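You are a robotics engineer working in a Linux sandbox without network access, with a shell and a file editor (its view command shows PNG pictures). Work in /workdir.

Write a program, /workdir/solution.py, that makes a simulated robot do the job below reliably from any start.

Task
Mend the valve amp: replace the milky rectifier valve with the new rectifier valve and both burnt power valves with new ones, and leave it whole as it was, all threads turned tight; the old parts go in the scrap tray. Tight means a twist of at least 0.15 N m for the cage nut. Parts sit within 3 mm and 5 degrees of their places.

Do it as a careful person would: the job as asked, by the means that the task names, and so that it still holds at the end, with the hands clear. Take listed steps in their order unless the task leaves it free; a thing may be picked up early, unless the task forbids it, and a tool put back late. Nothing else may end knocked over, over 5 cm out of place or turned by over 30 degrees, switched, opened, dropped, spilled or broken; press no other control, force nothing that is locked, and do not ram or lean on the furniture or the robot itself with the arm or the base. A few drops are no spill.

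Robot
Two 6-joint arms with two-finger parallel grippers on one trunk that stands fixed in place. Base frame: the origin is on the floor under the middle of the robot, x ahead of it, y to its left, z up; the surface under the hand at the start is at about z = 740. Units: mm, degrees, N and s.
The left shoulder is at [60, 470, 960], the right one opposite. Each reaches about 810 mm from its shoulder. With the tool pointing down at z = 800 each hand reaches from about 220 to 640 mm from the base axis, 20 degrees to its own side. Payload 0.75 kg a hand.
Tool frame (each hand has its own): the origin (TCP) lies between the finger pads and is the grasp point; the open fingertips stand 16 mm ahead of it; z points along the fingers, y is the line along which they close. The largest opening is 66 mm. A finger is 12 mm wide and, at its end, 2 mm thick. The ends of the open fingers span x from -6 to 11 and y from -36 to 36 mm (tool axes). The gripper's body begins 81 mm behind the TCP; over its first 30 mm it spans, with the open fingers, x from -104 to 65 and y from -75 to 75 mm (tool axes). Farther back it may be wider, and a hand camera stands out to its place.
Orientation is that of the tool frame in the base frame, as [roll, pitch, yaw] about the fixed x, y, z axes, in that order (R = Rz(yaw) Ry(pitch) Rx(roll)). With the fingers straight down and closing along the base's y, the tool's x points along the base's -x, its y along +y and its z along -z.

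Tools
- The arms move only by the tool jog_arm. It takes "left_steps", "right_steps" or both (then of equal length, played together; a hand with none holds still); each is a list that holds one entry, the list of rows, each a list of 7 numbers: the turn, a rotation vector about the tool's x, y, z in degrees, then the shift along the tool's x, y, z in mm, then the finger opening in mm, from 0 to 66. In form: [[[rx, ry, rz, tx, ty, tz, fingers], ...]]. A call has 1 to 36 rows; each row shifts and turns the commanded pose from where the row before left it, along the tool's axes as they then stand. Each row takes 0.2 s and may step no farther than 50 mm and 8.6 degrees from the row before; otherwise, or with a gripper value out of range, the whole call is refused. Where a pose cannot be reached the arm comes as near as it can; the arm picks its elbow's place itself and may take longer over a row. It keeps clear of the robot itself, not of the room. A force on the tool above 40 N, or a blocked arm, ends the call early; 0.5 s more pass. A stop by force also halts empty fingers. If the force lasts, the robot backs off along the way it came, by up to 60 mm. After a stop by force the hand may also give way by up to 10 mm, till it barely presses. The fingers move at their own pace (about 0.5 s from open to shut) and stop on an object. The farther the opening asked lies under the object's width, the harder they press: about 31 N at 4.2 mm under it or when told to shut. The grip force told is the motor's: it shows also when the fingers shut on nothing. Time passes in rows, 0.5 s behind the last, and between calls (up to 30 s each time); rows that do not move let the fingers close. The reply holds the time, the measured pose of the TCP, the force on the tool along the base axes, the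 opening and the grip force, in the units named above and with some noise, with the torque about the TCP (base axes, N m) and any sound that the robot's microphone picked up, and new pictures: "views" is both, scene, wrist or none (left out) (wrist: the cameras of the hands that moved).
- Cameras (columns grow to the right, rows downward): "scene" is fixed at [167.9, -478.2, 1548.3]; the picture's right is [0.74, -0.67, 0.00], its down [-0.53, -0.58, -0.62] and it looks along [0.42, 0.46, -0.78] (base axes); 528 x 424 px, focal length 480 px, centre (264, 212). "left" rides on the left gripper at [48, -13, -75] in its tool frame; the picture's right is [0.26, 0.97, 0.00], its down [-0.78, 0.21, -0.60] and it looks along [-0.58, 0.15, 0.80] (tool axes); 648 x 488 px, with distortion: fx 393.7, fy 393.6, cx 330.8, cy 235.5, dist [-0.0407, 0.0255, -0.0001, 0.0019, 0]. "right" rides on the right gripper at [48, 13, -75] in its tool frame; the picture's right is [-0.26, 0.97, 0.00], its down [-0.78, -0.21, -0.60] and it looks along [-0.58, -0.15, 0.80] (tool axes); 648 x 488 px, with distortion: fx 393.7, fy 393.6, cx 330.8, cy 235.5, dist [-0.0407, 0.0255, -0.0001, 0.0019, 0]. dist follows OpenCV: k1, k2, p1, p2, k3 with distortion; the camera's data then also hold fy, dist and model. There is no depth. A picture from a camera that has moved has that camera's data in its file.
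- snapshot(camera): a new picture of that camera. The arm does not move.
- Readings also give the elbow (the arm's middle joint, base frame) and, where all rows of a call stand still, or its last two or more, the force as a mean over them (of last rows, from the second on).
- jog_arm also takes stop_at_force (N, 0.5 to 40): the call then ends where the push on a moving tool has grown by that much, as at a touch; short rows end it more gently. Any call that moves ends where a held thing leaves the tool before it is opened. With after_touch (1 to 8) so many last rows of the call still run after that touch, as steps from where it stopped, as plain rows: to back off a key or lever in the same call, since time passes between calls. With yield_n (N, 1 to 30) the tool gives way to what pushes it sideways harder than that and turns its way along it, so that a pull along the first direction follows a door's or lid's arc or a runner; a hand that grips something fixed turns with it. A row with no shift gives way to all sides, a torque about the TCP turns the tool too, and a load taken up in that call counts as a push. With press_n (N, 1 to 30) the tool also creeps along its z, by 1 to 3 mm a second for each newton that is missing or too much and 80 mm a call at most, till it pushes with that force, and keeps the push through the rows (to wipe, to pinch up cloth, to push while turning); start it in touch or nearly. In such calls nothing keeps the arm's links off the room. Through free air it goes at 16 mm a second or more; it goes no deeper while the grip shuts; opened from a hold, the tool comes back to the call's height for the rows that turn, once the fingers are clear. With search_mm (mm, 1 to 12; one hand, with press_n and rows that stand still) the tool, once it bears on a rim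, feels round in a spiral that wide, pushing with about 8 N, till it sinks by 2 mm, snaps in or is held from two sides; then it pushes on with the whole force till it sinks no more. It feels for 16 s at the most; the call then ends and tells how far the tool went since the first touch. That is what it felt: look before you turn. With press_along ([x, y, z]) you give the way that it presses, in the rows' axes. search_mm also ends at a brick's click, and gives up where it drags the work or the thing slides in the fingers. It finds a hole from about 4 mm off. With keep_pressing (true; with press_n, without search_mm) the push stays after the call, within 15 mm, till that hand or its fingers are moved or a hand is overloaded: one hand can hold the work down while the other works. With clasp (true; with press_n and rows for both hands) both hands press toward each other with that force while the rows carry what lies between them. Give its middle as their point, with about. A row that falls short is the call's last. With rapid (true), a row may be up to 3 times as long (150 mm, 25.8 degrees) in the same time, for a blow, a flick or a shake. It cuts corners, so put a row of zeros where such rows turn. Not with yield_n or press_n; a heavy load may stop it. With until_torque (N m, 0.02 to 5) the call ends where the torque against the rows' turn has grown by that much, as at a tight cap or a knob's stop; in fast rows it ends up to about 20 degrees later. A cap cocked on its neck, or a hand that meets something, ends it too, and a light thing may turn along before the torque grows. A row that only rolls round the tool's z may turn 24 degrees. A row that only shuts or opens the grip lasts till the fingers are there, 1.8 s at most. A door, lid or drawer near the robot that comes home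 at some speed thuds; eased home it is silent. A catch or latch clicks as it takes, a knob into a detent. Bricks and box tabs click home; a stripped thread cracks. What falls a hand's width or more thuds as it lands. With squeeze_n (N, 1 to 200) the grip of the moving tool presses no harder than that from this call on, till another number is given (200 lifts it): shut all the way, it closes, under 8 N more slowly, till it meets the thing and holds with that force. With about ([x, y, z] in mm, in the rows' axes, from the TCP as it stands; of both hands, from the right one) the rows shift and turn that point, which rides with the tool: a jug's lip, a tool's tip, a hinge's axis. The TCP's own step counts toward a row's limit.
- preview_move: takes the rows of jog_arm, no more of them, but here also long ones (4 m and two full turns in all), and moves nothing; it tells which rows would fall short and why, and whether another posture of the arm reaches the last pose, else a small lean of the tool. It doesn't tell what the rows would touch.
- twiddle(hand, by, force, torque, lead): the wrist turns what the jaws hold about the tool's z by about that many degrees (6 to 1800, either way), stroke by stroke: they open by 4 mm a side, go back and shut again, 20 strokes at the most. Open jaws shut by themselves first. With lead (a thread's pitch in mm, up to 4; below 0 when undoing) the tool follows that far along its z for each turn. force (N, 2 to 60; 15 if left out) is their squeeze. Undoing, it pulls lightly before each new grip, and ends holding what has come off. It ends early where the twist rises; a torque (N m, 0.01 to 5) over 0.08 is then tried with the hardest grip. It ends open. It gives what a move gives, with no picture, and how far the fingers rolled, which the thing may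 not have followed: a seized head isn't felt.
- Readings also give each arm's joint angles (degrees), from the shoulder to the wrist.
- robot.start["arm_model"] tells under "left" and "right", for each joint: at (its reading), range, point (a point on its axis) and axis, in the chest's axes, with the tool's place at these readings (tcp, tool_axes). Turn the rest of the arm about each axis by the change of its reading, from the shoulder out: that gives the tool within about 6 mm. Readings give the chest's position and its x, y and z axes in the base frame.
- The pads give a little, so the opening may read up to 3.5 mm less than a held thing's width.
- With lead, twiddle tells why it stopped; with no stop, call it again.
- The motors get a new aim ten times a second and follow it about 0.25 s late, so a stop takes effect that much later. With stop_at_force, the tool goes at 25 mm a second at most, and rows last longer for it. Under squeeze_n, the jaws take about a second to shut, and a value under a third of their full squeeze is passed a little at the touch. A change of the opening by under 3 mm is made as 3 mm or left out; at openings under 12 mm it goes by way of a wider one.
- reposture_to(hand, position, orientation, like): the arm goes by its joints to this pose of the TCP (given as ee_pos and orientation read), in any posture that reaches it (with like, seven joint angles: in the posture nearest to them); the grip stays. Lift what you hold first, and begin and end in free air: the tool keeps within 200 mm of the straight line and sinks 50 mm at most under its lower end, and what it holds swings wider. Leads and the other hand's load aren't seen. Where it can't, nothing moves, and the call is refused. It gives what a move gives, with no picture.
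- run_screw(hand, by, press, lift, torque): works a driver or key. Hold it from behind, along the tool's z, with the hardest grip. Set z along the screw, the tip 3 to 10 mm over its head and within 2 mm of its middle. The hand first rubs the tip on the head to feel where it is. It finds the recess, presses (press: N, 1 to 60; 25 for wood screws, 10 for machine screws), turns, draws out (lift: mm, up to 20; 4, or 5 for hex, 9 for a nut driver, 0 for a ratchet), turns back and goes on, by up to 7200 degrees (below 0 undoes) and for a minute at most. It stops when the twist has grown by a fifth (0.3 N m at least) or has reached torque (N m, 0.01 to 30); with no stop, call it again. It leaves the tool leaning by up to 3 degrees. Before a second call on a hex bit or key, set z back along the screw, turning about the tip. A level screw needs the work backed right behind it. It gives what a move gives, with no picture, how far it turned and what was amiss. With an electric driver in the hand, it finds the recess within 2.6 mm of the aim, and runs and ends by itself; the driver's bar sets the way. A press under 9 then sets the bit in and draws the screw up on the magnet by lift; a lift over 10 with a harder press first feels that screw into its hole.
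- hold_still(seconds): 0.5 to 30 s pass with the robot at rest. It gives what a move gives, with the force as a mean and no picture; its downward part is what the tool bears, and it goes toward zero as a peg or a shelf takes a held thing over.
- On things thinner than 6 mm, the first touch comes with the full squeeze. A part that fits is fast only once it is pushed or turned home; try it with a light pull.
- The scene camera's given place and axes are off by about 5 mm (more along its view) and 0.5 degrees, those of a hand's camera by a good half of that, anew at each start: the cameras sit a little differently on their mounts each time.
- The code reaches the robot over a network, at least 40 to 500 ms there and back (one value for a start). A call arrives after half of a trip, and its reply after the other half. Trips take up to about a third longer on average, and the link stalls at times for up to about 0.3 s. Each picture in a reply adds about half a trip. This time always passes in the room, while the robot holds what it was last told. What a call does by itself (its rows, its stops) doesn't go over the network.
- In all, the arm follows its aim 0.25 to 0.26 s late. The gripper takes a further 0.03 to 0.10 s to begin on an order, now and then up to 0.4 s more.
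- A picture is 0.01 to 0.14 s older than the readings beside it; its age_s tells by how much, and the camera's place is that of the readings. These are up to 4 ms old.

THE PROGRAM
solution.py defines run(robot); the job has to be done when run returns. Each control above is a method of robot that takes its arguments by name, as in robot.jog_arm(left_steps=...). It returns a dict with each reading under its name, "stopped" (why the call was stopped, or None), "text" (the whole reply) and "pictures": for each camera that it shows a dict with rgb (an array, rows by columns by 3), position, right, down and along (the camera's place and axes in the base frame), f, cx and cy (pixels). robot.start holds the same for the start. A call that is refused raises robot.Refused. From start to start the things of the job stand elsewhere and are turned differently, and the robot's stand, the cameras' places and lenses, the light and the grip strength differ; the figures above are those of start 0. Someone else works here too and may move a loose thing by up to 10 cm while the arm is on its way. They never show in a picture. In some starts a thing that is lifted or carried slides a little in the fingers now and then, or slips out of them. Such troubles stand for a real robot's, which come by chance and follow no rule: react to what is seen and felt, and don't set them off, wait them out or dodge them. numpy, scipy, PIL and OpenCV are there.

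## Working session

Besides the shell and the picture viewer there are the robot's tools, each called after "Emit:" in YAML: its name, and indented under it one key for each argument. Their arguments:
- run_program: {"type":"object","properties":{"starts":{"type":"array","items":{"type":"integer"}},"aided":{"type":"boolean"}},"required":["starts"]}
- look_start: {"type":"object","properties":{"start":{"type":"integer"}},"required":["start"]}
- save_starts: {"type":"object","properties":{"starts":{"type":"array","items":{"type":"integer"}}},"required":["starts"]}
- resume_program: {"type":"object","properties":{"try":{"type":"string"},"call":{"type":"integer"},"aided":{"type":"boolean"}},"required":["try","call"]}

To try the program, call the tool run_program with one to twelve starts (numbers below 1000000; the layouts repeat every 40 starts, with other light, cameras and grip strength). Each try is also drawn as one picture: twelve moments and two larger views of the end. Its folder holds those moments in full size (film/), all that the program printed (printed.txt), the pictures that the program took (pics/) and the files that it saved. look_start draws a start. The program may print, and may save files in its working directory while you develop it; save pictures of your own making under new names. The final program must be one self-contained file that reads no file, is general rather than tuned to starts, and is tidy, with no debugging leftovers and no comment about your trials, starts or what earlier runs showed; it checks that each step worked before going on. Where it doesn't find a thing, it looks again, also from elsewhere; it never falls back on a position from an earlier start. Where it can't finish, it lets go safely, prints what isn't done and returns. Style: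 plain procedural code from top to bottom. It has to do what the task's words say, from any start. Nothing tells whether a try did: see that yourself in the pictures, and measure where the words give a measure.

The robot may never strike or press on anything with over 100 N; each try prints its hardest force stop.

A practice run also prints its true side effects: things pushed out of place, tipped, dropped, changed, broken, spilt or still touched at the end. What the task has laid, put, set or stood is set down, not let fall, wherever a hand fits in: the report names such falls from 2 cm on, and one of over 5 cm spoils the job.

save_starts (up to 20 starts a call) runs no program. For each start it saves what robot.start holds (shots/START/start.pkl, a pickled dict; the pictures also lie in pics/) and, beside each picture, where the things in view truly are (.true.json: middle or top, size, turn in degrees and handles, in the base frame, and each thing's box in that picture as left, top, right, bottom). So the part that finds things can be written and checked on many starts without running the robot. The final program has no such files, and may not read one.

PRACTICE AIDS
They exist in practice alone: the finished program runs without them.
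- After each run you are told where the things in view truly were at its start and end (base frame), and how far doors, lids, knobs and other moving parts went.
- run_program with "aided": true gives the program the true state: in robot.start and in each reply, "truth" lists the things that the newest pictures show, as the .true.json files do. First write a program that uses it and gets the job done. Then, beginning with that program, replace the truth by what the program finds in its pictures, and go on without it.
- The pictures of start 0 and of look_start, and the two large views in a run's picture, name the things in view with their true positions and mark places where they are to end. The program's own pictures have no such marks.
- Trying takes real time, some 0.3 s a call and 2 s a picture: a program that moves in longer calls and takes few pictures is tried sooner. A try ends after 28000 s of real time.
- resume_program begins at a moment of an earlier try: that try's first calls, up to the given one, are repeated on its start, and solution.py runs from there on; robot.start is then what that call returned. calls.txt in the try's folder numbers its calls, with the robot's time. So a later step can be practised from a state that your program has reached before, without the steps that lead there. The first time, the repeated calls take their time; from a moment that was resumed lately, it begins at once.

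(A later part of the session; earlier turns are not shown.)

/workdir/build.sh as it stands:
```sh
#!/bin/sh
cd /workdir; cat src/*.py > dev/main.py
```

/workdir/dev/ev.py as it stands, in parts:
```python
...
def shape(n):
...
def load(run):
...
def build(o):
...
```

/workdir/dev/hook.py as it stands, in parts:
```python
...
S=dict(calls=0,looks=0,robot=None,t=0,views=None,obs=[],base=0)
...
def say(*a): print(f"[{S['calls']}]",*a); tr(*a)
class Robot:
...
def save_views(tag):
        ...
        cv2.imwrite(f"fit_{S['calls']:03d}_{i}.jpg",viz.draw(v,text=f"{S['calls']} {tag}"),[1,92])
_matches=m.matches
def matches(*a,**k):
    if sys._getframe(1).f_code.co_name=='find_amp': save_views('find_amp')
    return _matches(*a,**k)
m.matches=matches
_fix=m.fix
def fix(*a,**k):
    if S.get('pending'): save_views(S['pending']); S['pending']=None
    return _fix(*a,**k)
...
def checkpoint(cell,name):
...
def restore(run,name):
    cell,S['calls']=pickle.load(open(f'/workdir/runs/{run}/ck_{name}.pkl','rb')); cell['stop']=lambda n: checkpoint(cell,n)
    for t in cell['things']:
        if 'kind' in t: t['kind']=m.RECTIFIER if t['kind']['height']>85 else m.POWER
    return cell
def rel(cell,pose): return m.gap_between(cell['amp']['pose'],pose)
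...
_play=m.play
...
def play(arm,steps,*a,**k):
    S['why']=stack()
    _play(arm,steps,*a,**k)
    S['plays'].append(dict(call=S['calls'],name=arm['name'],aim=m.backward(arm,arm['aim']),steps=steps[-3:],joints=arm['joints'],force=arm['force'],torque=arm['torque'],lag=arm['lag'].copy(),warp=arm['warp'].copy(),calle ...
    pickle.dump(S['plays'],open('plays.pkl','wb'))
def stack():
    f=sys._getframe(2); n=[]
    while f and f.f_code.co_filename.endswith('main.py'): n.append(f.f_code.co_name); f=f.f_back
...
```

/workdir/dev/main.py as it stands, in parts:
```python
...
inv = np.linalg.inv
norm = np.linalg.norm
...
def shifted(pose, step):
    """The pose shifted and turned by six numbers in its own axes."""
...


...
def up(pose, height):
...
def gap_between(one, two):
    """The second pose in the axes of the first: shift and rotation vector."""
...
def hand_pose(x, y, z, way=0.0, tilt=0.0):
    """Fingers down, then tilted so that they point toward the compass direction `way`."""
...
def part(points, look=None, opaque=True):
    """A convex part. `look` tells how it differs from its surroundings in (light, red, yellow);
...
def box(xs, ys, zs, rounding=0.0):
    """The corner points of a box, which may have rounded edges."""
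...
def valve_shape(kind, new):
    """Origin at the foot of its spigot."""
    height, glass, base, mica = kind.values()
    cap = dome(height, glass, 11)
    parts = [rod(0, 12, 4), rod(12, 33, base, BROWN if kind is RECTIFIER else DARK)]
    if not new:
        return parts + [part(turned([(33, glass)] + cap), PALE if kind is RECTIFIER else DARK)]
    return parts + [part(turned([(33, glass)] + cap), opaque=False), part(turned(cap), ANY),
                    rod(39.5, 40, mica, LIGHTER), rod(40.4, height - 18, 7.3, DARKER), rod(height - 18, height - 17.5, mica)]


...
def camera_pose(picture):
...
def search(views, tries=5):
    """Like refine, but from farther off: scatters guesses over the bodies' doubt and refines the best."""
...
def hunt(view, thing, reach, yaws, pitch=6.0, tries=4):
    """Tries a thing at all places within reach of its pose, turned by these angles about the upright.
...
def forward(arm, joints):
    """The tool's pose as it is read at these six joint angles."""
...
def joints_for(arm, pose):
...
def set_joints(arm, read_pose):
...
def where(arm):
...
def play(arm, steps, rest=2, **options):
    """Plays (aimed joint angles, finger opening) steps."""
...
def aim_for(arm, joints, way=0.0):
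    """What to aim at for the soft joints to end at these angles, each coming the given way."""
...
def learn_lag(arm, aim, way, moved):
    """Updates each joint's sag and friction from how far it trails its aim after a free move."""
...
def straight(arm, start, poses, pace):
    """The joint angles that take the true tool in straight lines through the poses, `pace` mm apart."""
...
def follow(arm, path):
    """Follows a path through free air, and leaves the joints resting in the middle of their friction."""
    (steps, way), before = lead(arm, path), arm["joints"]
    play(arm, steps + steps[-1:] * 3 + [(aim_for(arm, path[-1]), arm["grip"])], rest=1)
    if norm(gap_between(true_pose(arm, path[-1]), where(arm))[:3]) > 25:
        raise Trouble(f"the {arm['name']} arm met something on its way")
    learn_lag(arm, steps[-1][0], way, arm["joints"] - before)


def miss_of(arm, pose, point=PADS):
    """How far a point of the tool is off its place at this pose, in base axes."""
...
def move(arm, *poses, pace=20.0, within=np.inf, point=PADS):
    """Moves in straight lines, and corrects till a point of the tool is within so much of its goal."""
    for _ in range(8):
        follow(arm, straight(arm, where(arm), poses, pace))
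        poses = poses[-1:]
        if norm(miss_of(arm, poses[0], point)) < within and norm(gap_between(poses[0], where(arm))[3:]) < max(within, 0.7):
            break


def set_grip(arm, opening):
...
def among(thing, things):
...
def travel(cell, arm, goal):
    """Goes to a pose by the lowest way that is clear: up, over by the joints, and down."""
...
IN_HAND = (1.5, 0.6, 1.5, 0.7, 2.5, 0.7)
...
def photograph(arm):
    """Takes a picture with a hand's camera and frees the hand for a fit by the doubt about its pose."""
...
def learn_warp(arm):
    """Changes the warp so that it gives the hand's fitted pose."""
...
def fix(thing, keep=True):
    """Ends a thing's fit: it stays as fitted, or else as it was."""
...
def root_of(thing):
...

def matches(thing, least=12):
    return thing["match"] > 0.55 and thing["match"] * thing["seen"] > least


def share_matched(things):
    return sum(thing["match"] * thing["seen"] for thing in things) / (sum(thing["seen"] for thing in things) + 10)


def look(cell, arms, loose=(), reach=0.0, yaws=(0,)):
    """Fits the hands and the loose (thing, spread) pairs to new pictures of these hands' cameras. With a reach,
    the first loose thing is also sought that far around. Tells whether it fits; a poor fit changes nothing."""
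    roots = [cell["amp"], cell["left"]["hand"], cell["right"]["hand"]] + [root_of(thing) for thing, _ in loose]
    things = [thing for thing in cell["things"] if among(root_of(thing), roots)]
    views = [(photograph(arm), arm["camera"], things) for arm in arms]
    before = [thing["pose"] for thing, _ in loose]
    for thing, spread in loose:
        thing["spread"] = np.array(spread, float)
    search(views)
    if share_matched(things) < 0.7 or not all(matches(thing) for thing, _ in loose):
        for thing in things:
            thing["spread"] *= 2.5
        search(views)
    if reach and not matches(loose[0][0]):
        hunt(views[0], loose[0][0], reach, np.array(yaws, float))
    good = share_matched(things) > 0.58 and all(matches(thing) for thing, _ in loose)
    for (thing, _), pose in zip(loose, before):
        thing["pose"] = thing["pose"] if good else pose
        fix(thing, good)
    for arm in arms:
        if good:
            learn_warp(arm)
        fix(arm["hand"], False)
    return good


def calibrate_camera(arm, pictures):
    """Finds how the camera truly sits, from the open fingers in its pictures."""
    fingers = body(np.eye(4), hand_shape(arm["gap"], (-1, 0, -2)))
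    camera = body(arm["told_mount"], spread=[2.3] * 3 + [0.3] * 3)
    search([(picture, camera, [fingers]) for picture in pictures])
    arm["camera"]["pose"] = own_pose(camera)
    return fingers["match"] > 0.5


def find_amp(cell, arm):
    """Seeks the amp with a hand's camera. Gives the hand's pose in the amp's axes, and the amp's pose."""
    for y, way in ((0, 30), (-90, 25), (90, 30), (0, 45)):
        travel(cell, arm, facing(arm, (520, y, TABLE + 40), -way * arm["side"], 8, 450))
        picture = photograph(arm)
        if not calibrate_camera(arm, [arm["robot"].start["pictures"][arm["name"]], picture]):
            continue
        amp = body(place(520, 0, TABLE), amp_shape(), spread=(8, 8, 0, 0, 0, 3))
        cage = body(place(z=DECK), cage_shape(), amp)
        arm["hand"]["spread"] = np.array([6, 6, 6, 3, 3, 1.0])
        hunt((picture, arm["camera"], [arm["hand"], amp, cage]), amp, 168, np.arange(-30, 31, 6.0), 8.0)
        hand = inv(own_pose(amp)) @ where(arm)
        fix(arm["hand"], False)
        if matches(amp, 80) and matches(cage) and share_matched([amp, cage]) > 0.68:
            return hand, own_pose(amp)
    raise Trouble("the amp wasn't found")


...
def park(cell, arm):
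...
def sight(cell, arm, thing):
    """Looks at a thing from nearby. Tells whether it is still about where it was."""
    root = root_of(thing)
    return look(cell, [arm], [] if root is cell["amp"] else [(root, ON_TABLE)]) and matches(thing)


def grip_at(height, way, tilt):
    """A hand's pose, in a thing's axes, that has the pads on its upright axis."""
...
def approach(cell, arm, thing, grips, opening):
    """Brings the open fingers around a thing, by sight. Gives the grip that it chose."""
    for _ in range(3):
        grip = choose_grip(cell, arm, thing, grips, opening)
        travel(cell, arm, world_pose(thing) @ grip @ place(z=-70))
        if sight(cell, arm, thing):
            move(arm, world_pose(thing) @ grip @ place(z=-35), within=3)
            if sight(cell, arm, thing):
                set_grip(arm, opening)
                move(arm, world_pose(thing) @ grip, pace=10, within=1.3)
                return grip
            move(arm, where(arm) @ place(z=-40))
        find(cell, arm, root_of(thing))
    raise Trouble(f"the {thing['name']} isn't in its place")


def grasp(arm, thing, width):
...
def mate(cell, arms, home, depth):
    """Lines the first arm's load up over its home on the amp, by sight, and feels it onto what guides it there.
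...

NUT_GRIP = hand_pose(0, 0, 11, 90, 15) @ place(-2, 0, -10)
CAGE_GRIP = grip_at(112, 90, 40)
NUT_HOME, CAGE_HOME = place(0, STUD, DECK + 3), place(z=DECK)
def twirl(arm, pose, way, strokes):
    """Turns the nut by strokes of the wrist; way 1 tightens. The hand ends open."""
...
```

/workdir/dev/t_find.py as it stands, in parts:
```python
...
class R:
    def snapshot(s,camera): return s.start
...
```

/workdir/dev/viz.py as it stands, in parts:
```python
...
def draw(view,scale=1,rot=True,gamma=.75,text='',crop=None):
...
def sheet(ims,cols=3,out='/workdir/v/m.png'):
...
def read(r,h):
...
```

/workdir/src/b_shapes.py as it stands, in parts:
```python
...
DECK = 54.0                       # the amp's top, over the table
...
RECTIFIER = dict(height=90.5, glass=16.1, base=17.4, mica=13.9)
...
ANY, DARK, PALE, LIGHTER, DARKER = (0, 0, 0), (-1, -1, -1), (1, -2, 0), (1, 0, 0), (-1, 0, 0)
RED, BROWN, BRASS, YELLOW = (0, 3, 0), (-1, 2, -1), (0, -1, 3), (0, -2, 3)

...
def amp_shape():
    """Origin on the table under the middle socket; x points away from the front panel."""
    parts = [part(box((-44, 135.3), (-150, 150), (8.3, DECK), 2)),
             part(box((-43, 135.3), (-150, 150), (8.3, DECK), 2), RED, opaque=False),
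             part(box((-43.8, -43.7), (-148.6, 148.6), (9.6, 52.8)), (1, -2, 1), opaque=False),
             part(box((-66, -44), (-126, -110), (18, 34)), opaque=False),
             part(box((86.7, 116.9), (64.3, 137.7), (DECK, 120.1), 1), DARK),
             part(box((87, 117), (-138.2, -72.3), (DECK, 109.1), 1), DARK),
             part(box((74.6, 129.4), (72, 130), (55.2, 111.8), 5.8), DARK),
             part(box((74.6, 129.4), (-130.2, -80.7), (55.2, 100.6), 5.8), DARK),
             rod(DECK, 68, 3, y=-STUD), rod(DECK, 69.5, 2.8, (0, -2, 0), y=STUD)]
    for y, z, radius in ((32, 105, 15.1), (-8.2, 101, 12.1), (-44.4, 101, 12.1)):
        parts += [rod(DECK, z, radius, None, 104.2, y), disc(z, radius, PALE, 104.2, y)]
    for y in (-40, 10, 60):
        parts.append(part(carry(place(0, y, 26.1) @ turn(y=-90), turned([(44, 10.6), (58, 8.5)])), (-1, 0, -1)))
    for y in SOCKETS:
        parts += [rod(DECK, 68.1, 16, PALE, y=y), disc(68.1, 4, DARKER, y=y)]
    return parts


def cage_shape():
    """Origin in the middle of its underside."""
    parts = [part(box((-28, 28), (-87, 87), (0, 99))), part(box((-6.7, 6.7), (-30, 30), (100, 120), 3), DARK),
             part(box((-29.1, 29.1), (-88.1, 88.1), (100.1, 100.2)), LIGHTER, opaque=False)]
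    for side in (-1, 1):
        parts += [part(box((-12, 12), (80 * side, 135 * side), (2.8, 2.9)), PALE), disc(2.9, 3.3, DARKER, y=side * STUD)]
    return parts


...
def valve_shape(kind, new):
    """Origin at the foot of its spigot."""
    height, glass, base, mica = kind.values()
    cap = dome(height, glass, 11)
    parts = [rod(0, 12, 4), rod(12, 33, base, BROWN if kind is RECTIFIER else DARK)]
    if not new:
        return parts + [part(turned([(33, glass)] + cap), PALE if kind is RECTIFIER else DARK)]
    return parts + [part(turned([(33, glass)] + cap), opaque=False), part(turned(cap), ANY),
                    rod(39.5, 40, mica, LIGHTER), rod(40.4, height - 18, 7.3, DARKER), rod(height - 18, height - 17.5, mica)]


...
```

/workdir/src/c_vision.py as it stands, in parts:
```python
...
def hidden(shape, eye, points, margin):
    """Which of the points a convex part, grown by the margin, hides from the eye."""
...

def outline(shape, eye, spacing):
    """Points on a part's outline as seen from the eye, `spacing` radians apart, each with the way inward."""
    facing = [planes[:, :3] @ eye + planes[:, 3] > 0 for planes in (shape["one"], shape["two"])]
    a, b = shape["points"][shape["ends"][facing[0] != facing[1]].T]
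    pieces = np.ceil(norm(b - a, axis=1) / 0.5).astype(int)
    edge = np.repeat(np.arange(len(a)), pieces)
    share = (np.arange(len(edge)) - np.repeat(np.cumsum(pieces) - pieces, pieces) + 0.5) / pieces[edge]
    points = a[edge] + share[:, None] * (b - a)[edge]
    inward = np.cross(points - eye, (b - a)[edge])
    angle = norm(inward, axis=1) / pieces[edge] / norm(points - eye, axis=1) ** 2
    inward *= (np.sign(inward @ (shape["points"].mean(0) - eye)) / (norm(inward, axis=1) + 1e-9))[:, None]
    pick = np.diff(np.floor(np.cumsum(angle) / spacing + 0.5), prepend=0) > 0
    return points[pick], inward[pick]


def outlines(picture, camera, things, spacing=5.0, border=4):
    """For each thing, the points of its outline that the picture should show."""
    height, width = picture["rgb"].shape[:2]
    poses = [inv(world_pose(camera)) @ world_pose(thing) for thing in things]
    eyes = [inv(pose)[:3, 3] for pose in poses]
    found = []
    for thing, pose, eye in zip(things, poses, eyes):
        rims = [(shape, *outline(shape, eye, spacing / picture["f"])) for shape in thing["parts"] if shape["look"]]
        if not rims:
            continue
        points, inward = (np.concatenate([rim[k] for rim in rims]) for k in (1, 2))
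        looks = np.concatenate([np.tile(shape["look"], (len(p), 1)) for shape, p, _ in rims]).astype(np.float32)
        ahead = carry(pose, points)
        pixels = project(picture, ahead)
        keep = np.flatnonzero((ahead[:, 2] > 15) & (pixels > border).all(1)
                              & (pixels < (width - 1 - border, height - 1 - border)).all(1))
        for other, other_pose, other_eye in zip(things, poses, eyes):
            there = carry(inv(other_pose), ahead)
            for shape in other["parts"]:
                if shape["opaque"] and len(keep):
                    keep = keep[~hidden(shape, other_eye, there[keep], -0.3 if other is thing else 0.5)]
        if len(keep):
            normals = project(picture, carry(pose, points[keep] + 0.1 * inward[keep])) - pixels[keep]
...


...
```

```bash
cd /workdir && python3 - <<'E'
p='src/c_vision.py'; s=open(p).read()
old='''        rims = [(shape, *outline(shape, eye, spacing / picture["f"])) for shape in thing["parts"] if shape["look"]]
        if not rims:
            continue
        points, inward = (np.concatenate([rim[k] for rim in rims]) for k in (1, 2))
        looks = np.concatenate([np.tile(shape["look"], (len(p), 1)) for shape, p, _ in rims]).astype(np.float32)
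'''
new='''        rims = [outline(shape, thing["parts"], eye, spacing / picture["f"]) for shape in thing["parts"] if shape["look"]]
        if not rims:
            continue
        points, inward, looks = (np.concatenate(column) for column in zip(*rims))
'''
assert old in s; s=s.replace(old,new)
old=s[s.index('def outline(shape, eye, spacing):'):s.index('    facing = [planes')]
new='''def outline(shape, parts, eye, spacing):
    """Points on a part's outline as seen from the eye, `spacing` radians apart, each with the way inward and
    its look. In front of another dark part, a dark one has no outline."""
'''
s=s.replace(old,new)
old='''    return points[pick], inward[pick]
'''
new='''    points, inward = points[pick], inward[pick]
    for other in parts:
        if shape["look"] == other["look"] == DARK and other is not shape:
            pick = ~hidden(other, eye, 2 * (points - 0.5 * inward) - eye, 0)
            points, inward = points[pick], inward[pick]
    return points, inward, np.tile(np.float32(shape["look"]), (len(points), 1))
'''
assert old in s; s=s.replace(old,new); open(p,'w').write(s)
p='src/b_shapes.py'; s=open(p).read()
s=s.replace('''part(box((-43, 135.3), (-150, 150), (8.3, DECK), 2), RED, opaque=False),''','''part(np.concatenate([box((x, 135.3), (-150, 150), (z, DECK), 2) for x, z in ((-43, 8.3), (-44, 49))]), RED, opaque=False),''')
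s=s.replace('(100.1, 100.2)), LIGHTER, opaque=False)','(100.1, 100.2)), ANY, opaque=False)')
s=s.replace('BROWN if kind is RECTIFIER else DARK','ANY if kind is RECTIFIER else DARK')
s=s.replace('''RED, BROWN, BRASS, YELLOW = (0, 3, 0), (-1, 2, -1), (0, -1, 3), (0, -2, 3)''','''RED, BRASS, YELLOW = (0, 3, 0), (0, -1, 3), (0, -2, 3)''')
open(p,'w').write(s)
E
./build.sh; python3 dev/ev.py 020_start2 020_start3 | paste - - -
cat > dev/show.py <<'E'
import sys; sys.path.insert(0,'/workdir/dev')
from ev import *
ims=[];run=None
for a in sys.argv[1:]:
    if '_' in a: run=a; obs={o['call']:o for o in load(run)}
    else:
        v,h,t=build(obs[int(a)]); ims+=[viz.draw(x,text=a) for x in v]
viz.sheet(ims)
E
python3 dev/show.py 020_start2 13 295 020_start3 91 129 134 152
```

```text
('amp', 1) 4321 0.83 p10 0.63	('amp', 2) 5136 0.92 p10 0.73	('amp', 4) 2510 0.52 p10 0.20
('amp', 5) 1823 0.80 p10 0.59	('amp', 6) 1679 0.58 p10 0.17	('amp', 7) 893 0.80 p10 0.30
('amp', 9) 504 0.76 p10 0.77	('amp', 11) 1328 0.76 p10 0.60	('amp', 13) 927 0.84 p10 0.76
('amp', 15) 707 0.83 p10 0.69	('amp', 16) 722 0.96 p10 0.88	('amp', 17) 749 0.97 p10 0.94
('amp', 18) 754 0.98 p10 1.00	('amp', 19) 691 0.94 p10 0.77	('amp', 20) 27 0.76 p10 0.00
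('amp', 21) 814 0.84 p10 0.73	('amp', 22) 91 0.93 p10 0.00	('amp', 23) 923 0.76 p10 0.57
('amp', 24) 147 0.99 p10 0.00	('cage', 1) 1721 0.58 p10 0.34	('cage', 2) 2832 0.90 p10 0.83
('cage', 3) 377 0.96 p10 1.00	('cage', 4) 32 0.97 p10 0.00	('cage', 5) 283 0.83 p10 0.61
('cage', 6) 27 1.00 p10 0.00	('holder', 0) 856 0.79 p10 0.60	('newP', 1) 1757 0.72 p10 0.61
('newP', 3) 2173 0.59 p10 0.36	('newP', 4) 1294 0.79 p10 0.44	('newP', 5) 1307 0.67 p10 0.60
('newR', 1) 1862 0.75 p10 0.60	('newR', 3) 1671 0.69 p10 0.54	('newR', 4) 1173 0.96 p10 0.92
('newR', 5) 1243 0.72 p10 0.59	('nut', 1) 485 0.74 p10 0.59	('nut', 2) 117 0.86 p10 1.00
('oldP', 1) 621 0.76 p10 0.43	('oldP', 2) 1844 0.68 p10 0.47	('oldR', 1) 355 0.74 p10 0.41
('oldR', 2) 951 0.70 p10 0.14	('tray', 0) 1677 0.96 p10 0.81	
```

View /workdir/v/m.png

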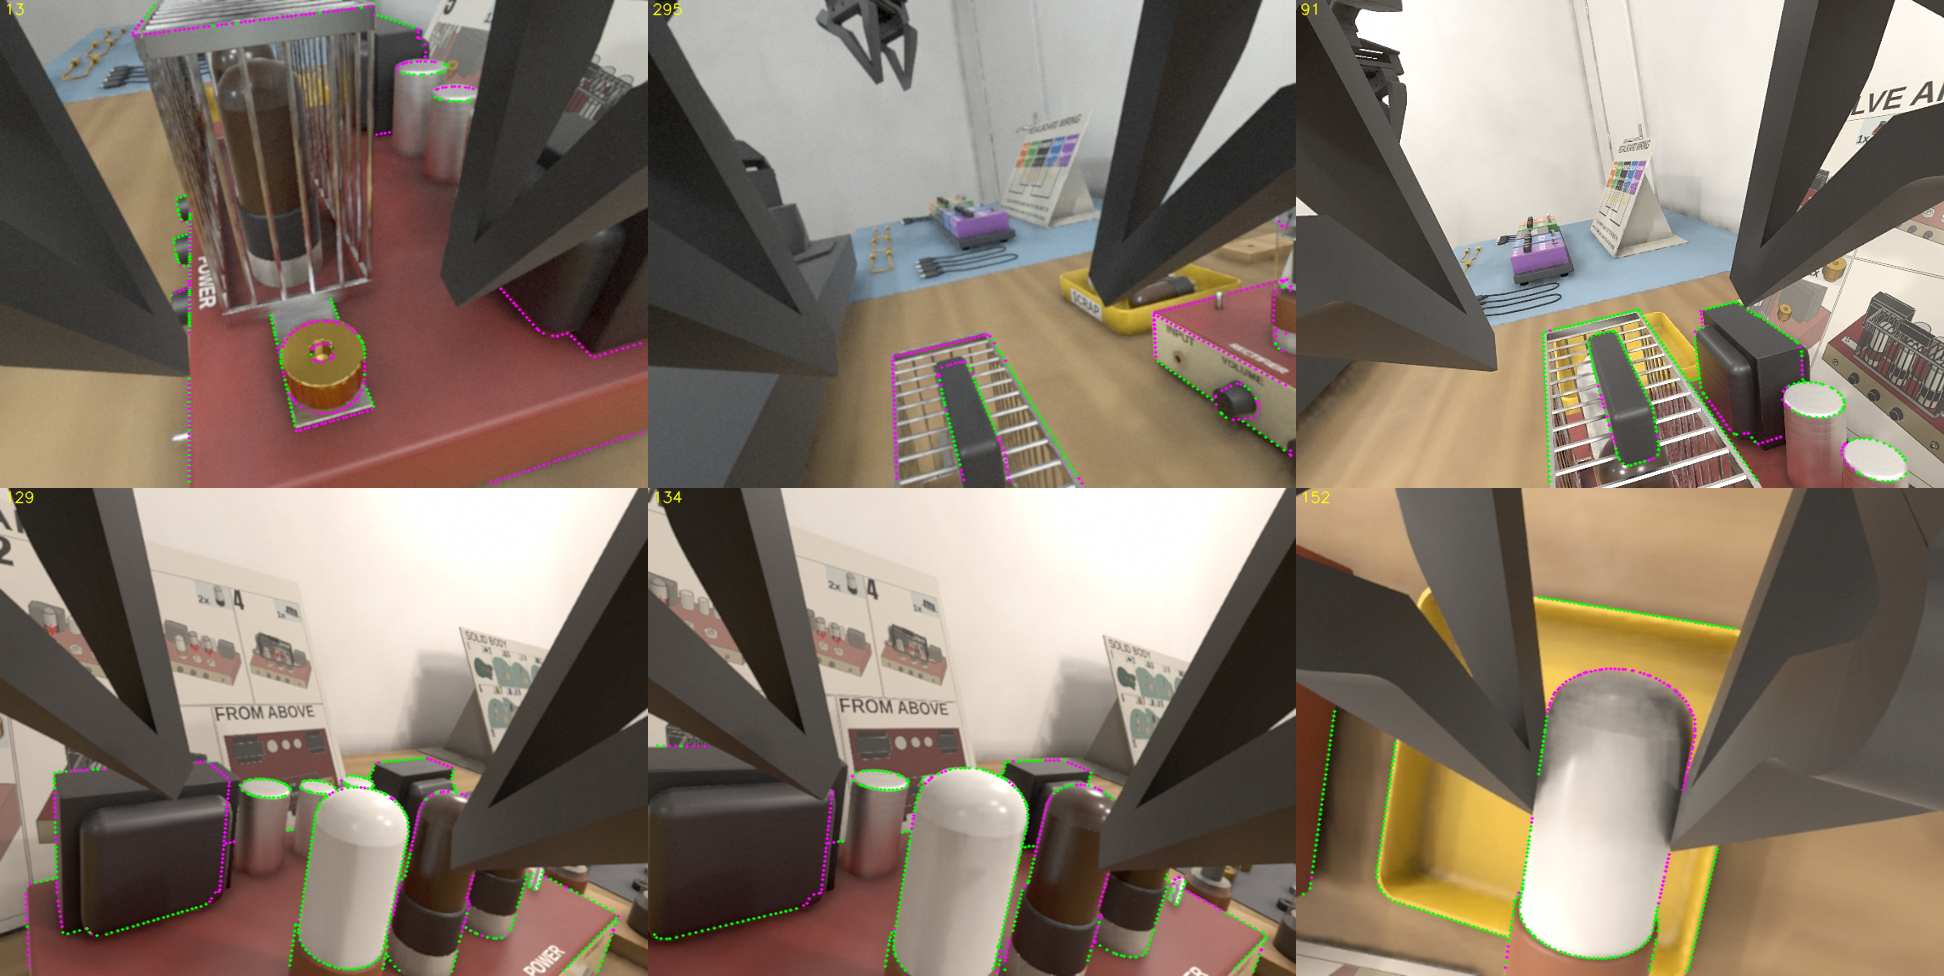

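```bash
cd /workdir && python3 - <<'E'
def sub(p,*pairs):
    s=open(p).read()
    for a,b in pairs:
        assert a in s,a
        s=s.replace(a,b)
    open(p,'w').write(s)
sub('src/b_shapes.py',('PALE if kind is RECTIFIER else DARK','ANY if kind is RECTIFIER else DARK'))
sub('src/d_arm.py',
('''    """Follows a path through free air, and leaves the joints resting in the middle of their friction."""
''','''    """Follows a path, and leaves the joints resting in the middle of their friction. Tells whether the hand is free."""
'''),
('''    learn_lag(arm, steps[-1][0], way, arm["joints"] - before)
''','''    free = arm["force"][2] < 5.5 and norm(arm["force"]) < 14
    if free:
        learn_lag(arm, steps[-1][0], way, arm["joints"] - before)
    return free
'''),
('''    """Moves in straight lines, and corrects till a point of the tool is within so much of its goal."""
    for _ in range(8):
        follow(arm, straight(arm, where(arm), poses, pace))
        poses = poses[-1:]
        if norm(miss_of(arm, poses[0], point)) < within and norm(gap_between(poses[0], where(arm))[3:]) < max(within, 0.7):
            break
''','''    """Moves in straight lines, and corrects till a point of the tool is within so much of its goal
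    (twice that in height) or the hand touches something."""
    for _ in range(6):
        free, poses = follow(arm, straight(arm, where(arm), poses, pace)), poses[-1:]
        askew = norm(gap_between(poses[0], where(arm))[3:])
        if not free or max(norm(miss_of(arm, poses[0], point) * (1, 1, 0.5)), askew) < within:
            break
'''))
sub('src/e_look.py',
('''def matches(thing, least=12):
    return thing["match"] > 0.55 and thing["match"] * thing["seen"] > least


def share_matched(things):
    return sum(thing["match"] * thing["seen"] for thing in things) / (sum(thing["seen"] for thing in things) + 10)
''','''def share_matched(things):
    return sum(thing["match"] * thing["seen"] for thing in things) / (sum(thing["seen"] for thing in things) + 6)


def matches(cell, thing):
    """Whether a thing, with what stands on it, fitted the last pictures."""
    return share_matched([other for other in cell["things"] if thing is other or thing is other["parent"]]) > 0.5
'''))
s=open('src/e_look.py').read()
a=s.index('def look(cell'); b=s.index('def calibrate_camera')
s=s[:a]+'''def look(cell, arms, loose=(), reach=0.0, yaws=(0,)):
    """Fits the hands and the loose (thing, spread) pairs to new pictures of these hands' cameras. With a reach,
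    the first loose thing is also sought that far around. Tells whether the hands and that thing fit;
    a poor fit changes nothing."""
    roots = [cell["amp"], cell["left"]["hand"], cell["right"]["hand"]] + [root_of(thing) for thing, _ in loose]
    things = [thing for thing in cell["things"] if among(root_of(thing), roots)]
    views = [(photograph(arm), arm["camera"], things) for arm in arms]
    before = [thing["pose"] for thing, _ in loose]
    for thing, spread in loose:
        thing["spread"] = np.array(spread, float)

    def fits(share):
        return share_matched(things) > share and all(matches(cell, thing) for thing, _ in loose[:1])

    search(views)
    for unsure in (things, [thing for thing, _ in loose]):
        if unsure and not fits(0.62):
            for thing in unsure:
                thing["spread"] *= 2.5
            search(views)
    if reach and not fits(0.5):
        for thing, spread in loose:
            thing["spread"] = np.array(spread, float)
        hunt(views[0], loose[0][0], reach, np.array(yaws, float))
    good = fits(0.5)
    for (thing, _), pose in zip(loose, before):
        thing["pose"] = thing["pose"] if good else pose
        fix(thing, good and matches(cell, thing))
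    for arm in arms:
        if good:
            learn_warp(arm)
        fix(arm["hand"], False)
    return good


'''+s[b:]
s=s.replace('''        picture = photograph(arm)
        if not calibrate''','''        read = forward(arm, arm["joints"])
        picture = photograph(arm)
        arm["told_mount"] = inv(read) @ camera_pose(picture)
        set_joints(arm, read)
        if not calibrate''')
s=s.replace('if matches(amp, 80) and matches(cage) and share_matched([amp, cage]) > 0.68:','if amp["seen"] > 100 and min(share_matched([amp]), share_matched([cage])) > 0.55 and share_matched([amp, cage]) > 0.68:')
open('src/e_look.py','w').write(s)
sub('src/f_job.py',('and matches(thing)','and matches(cell, thing)'),
('NUT_GRIP = hand_pose(0, 0, 11, 90, 15)','NUT_GRIP = hand_pose(0, 0, 13.5, 90, 15)'),('grip_at(112, 90, 40)','grip_at(114, 90, 40)'),
('pace=10, within=1.3)','pace=10, within=1.6)'))
sub('dev/hook.py',('''_matches=m.matches
def matches(*a,**k):
    if sys._getframe(1).f_code.co_name=='find_amp': save_views('find_amp')
    return _matches(*a,**k)
m.matches=matches
''',''),("    if S.get('pending'): save","    if sys._getframe(1).f_code.co_name=='find_amp': save_views('find_amp')\n    if S.get('pending'): save"),
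('''    _play(arm,steps,*a,**k)
''','''    res=_play(arm,steps,*a,**k)
'''),('''    pickle.dump(S['plays'],open('plays.pkl','wb'))
''','''    pickle.dump(S['plays'],open('plays.pkl','wb'))
    return res
'''),
('''        if 'kind' in t: t['kind']=m.RECTIFIER if t['kind']['height']>85 else m.POWER
''','''        if 'kind' in t: t['kind']=m.RECTIFIER if t['kind']['height']>85 else m.POWER; t['parts']=m.valve_shape(t['kind'],'new' in t['name'])
        elif hasattr(m,t.get('name','')+'_shape'): t['parts']=getattr(m,t['name']+'_shape')()
'''))
E
./build.sh
cat > solution.py <<'E'
import sys; sys.path.insert(0,'/workdir/dev')
import hook; from hook import say,checkpoint,rel,truth,tr,S
from main import *
import main as m
def run(robot):
    robot=hook.Robot(robot)
    cell=hook.restore('020_start3','cageon'); A=cell['amp']['pose']; R=cell['right']; L=cell['left']; nut=cell['nut']
    R['told_mount']=shifted(np.eye(4),[-0.05,0.92,-0.26,-0.14,0.05,0.07])@R['told_mount']
    cell['cage']['pose']=CAGE_HOME
    park(cell,L)
    approach(cell,R,nut,[NUT_GRIP],36)
    grasp(R,nut,24)
    m.move(R,up(where(R),25),pace=10)
    m.look(cell,[R],[(nut,IN_HAND)])
    travel(cell,R,A@up(NUT_HOME,40)@inv(nut['pose']))
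    checkpoint(cell,'nuthover')
    goal=mate(cell,[R],NUT_HOME,12.5)
    checkpoint(cell,'nutmate')
    def t(tag):
        r=robot.snapshot(camera='right'); say(tag,[(x.get('centre',x.get('top')),x.get('yaw'),x.get('tilt')) for x in r['truth'] if 'cage nut' in x['name'] or 'thumb' in x['name']], gap_between(A@NUT_HOME,where(R)@nut['pose']))
    t('mated')
    m.set_grip(R,33); t('let go')
    for i in range(3):
        twirl(R,A@up(NUT_HOME,6-i*0.5)@NUT_GRIP,1,4); t('turned')
    checkpoint(cell,'nutturned')
E
```

```text
(no output)
```

Emit:
resume_program:
  try: "020_start3"
  call: 382
  aided: true

```text
start 3: the program ran to its end; ended at 998 s after 40 calls; force stops 0; side effects: none; picture: runs/022_start3/film.png
truly, at the start (base frame, mm): valve cage middle [501.0, -50.0, 854.0], turned -90.0 degrees; new rectifier valve middle [508.0, -266.0, 789.0], turned -79.0 degrees; new power valve middle [445.0, -279.0, 785.0], turned -79.0 degrees; new power valve middle [382.0, -291.0, 785.0], turned -79.0 degrees; cage nut middle [501.0, -174.0, 806.0], turned -90.0 degrees; milky rectifier valve middle [501.0, 7.0, 841.0], turned -90.0 degrees; burnt power valve middle [501.0, -50.0, 837.0], turned -90.0 degrees; burnt power valve middle [501.0, -107.0, 837.0], turned -90.0 degrees; scrap tray top [537.0, 230.0, 744.0], turned -90.0 degrees; valve holder middle [445.0, -279.0, 748.0], turned -79.0 degrees; valve amplifier middle [540.0, -50.0, 800.0], turned -90.0 degrees; scrap tray middle [537.0, 230.0, 755.0], turned -90.0 degrees
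truly, at the end (base frame, mm): valve cage middle [502.0, -49.0, 854.0], turned -90.0 degrees; new rectifier valve middle [502.0, 7.0, 841.0], turned -91.0 degrees; new power valve middle [502.0, -50.0, 838.0], turned -90.0 degrees; new power valve middle [502.0, -107.0, 838.0], turned -90.0 degrees; cage nut middle [502.0, -174.0, 810.0], turned -50.0 degrees; milky rectifier valve middle [537.0, 272.0, 761.0], turned 77.0 degrees; burnt power valve middle [538.0, 232.0, 759.0], turned 79.0 degrees; burnt power valve middle [535.0, 192.0, 759.0], turned 87.0 degrees; scrap tray top [537.0, 230.0, 744.0], turned -90.0 degrees; valve holder middle [463.0, -274.0, 748.0], turned -79.0 degrees; valve amplifier middle [541.0, -50.0, 800.0], turned -90.0 degrees; leaflet middle [778.0, 8.0, 873.0], turned -82.0 degrees; power plug middle [310.0, 515.0, 746.0], turned 80.0 degrees; power plug middle [310.0, 555.0, 746.0], turned -60.0 degrees; power lead middle [409.0, 535.0, 743.0]; scrap tray middle [537.0, 230.0, 755.0], turned -90.0 degrees
[387] look failed in sight
[404] checkpoint nuthover
  miss True [-1.9  0.1 24.  -0.   0.8  0.2]
  miss True [ 0.1  0.2 17.   0.2  0.4  0.2]
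  sink 0 [ 0.6  0.3  8.   0.1  0.1 -0. ] [1.4 1.3 1.8]
[410] checkpoint nutmate
[411] mated [([500.0, -174.0, 815.0], 162.0, 3)] [ 0.6  0.3  8.   0.1  0.1 -0. ]
[413] let go [([499.0, -174.0, 812.0], 161.0, 0)] [0.7 0.7 8.4 0.2 0.1 0.2]
[416] turned [([501.0, -174.0, 811.0], -50.0, 0)] [ 3.6 -2.2  4.   0.4 -0.7 -0.3]
[419] turned [([502.0, -174.0, 811.0], 131.0, 0)] [ 3.6 -0.8  4.6  0.7 -0.7 -0.3]
[422] turned [([502.0, -174.0, 810.0], -50.0, 0)] [ 3.2 -1.   3.7  0.6 -0.8 -0.3]
[422] checkpoint nutturned
```

```bash
cd /workdir
cat > solution.py <<'E'
import sys; sys.path.insert(0,'/workdir/dev')
import hook; from hook import say,checkpoint,rel,truth,tr,S
from main import *
import main as m
def run(robot):
    robot=hook.Robot(robot)
    cell=hook.restore('022_start3','nutturned'); A=cell['amp']['pose']; R=cell['right']; L=cell['left']; nut=cell['nut']
    def t(tag):
        r=robot.snapshot(camera='right'); say(tag,[(x.get('centre',x.get('top')),x.get('yaw'),x.get('tilt')) for x in r['truth'] if 'cage nut' in x['name'] or 'thumb' in x['name']], gap_between(A@NUT_HOME@NUT_GRIP,where(R)))
    def tw(h,n):
        pose=A@up(NUT_HOME,h)@NUT_GRIP; twirl(R,pose,1,n); R['lag'][:5,0]+=0.7*(joints_for(R,pose)-R['joints'])[:5]
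    for i in range(3): tw(4-i,7); t('turned')
    checkpoint(cell,'nutnear')
    for i in range(16):
        aim=aim_for(R,joints_for(R,A@NUT_HOME@NUT_GRIP)); half=np.eye(6)[5]*30
        m.play(R,[(aim-half,33),(aim-half,33),(aim-half,0)]); t0=R['torque'][2]; j0=R['joints'][5]
        try:
            m.play(R,[(aim+half*k,0) for k in np.linspace(-1,1,9)[1:]],until_torque=0.25); why=''
        except Trouble as e: why=str(e)
        r=S['reply']; say(i,'Tz',t0,R['torque'],'roll',round(R['joints'][5]-j0,1),round(aim[5]+30-R['joints'][5],2),why,r.get('heard',''))
        if why: print(r['text'][:600]); break
        m.play(R,[(aim+half,33)])
    m.set_grip(R,33); t('stopped'); checkpoint(cell,'nutstop')
    for i in range(3):
        m.play(R,[(aim-half,33),(aim-half,33),(aim-half,0)]); t0=R['torque'][2]; j0=R['joints'][5]
        for k in (-0.8,-0.4,0.3,1):
            m.play(R,[(aim+half*k,0)]); r=S['reply']
            say(i,k,'Tz',t0,R['torque']*10,'roll',round(R['joints'][5]-j0,1),round(aim[5]+30*k-R['joints'][5],2),r.get('heard',''))
        m.play(R,[(aim+half,33)]); t('forced')
E
```

```text
(no output)
```

Emit:
resume_program:
  try: "022_start3"
  call: 422
  aided: true

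```text
start 3: the program crashed; ended at 1124 s after 37 calls; force stops 0; side effects: va cage is still touched; picture: runs/023_start3/film.png
truly, at the start (base frame, mm): valve cage middle [501.0, -50.0, 854.0], turned -90.0 degrees; new rectifier valve middle [508.0, -266.0, 789.0], turned -79.0 degrees; new power valve middle [445.0, -279.0, 785.0], turned -79.0 degrees; new power valve middle [382.0, -291.0, 785.0], turned -79.0 degrees; cage nut middle [501.0, -174.0, 806.0], turned -90.0 degrees; milky rectifier valve middle [501.0, 7.0, 841.0], turned -90.0 degrees; burnt power valve middle [501.0, -50.0, 837.0], turned -90.0 degrees; burnt power valve middle [501.0, -107.0, 837.0], turned -90.0 degrees; scrap tray top [537.0, 230.0, 744.0], turned -90.0 degrees; valve holder middle [445.0, -279.0, 748.0], turned -79.0 degrees; valve amplifier middle [540.0, -50.0, 800.0], turned -90.0 degrees; scrap tray middle [537.0, 230.0, 755.0], turned -90.0 degrees
truly, at the end (base frame, mm): valve cage middle [502.0, -49.0, 854.0], turned -90.0 degrees; new rectifier valve middle [502.0, 7.0, 841.0], turned -91.0 degrees; new power valve middle [502.0, -50.0, 838.0], turned -91.0 degrees; new power valve middle [503.0, -107.0, 838.0], turned -90.0 degrees; cage nut middle [503.0, -174.0, 807.0], turned 158.0 degrees; milky rectifier valve middle [537.0, 272.0, 761.0], turned 77.0 degrees; burnt power valve middle [538.0, 232.0, 759.0], turned 79.0 degrees; burnt power valve middle [535.0, 192.0, 759.0], turned 87.0 degrees; scrap tray top [537.0, 230.0, 744.0], turned -90.0 degrees; valve amplifier middle [541.0, -50.0, 800.0], turned -90.0 degrees; valve holder middle [463.0, -274.0, 748.0], turned -79.0 degrees; leaflet middle [778.0, 8.0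, 873.0], turned -82.0 degrees; power plug middle [310.0, 515.0, 746.0], turned 80.0 degrees; power plug middle [310.0, 555.0, 746.0], turned -60.0 degrees; power lead middle [409.0, 535.0, 743.0]; scrap tray middle [537.0, 230.0, 755.0], turned -90.0 degrees
[426] turned [([503.0, -174.0, 810.0], -2.0, 0)] [-2.3 -1.6 -6.1  0.4 -0.3  0.1]
[430] turned [([504.0, -174.0, 809.0], 39.0, 0)] [-1.8 -1.2 -5.   0.2 -0.2 -0.1]
[434] turned [([504.0, -174.0, 808.0], 86.0, 0)] [-1.7 -0.5 -4.6  0.1 -0.1  0.1]
[434] checkpoint nutnear
[436] 0 Tz -0.03 [-0.2 -0.3  0.1] roll 58.8 0.74  
[439] 1 Tz -0.03 [-0.1 -0.4  0. ] roll 58.7 0.74  
[442] 2 Tz -0.02 [ 0.  -0.4  0.1] roll 58.5 1.08  
[445] 3 Tz 0.01 [-0.  -0.4  0.1] roll 58.4 1.21  
[448] 4 Tz 0.06 [ 0.  -0.3  0.1] roll 58.6 1.03  
[451] 5 Tz 0.02 [ 0.   0.1 -0. ] roll 33.6 25.88 the right arm was stopped: stopped in row 6 (right hand): the torque grew by the amount asked; the commanded pose is now the measured one 
t: 1112.8
left_ee_pos: [310.8, 331.9, 1054.3]
left_orientation: [-178.1, 9.7, 150.3]
left_wrist_force: [0.0, -0.5, 0.1]
left_wrist_torque: [0.0, -0.01, 0.02]
left_finger_gap: 65.8
left_finger_force: 0.0
left_joint angles: [27.2, -20.0, 0.0, 112.2, 2.4, 78.3, -3.1]
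left_elbow: [18.1, 490.8, 1261.9]
right_ee_pos: [504.7, -164.1, 814.8]
right_orientation: [-178.4, 15.8, -91.7]
right_wrist_force: [0.4, 1.7, -0.5]
right_wrist_torque: [0.02, 0.07, -0.02]
right_finger_gap: 21.3
right_finger_force: 32.6
right_joint angles: [29.9, 40.6, 0.0, 77.7, 15.7, 53.0, -66.7]
right_elbow: [268.0, -350.1, 1149.1]
[453] stopped [([505.0, -174.0, 807.0], -156.0, 0)] [-5.8 -2.6  0.8  1.2 -0.9  3.2]
[453] checkpoint nutstop
[455] 0 -0.8 Tz 0.01 [-1.8  4.6  1.4] roll 5.0 0.65 
[456] 0 -0.4 Tz 0.01 [-0.4  2.7  2.1] roll 16.7 0.97 
[457] 0 0.3 Tz 0.01 [ 0.2 -0.3  1.9] roll 37.2 1.47 
[458] 0 1 Tz 0.01 [ 0.6 -5.2  1.6] roll 58.3 1.34 
Traceback (most recent call last):
  File "solution.py", line 29, in run
    m.play(R,[(aim+half,33)]); t('forced')
    ~~~~~~^^^^^^^^^^^^^^^^^^^
  File "/workdir/dev/hook.py", line 83, in play
    res=_play(arm,steps,*a,**k)
  File "/workdir/dev/main.py", line 591, in play
    raise Trouble(f"the {arm['name']} arm was stopped: {reply['stopped'] or 'out of reach'}")
main.Trouble: the right arm was stopped: out of reach
```

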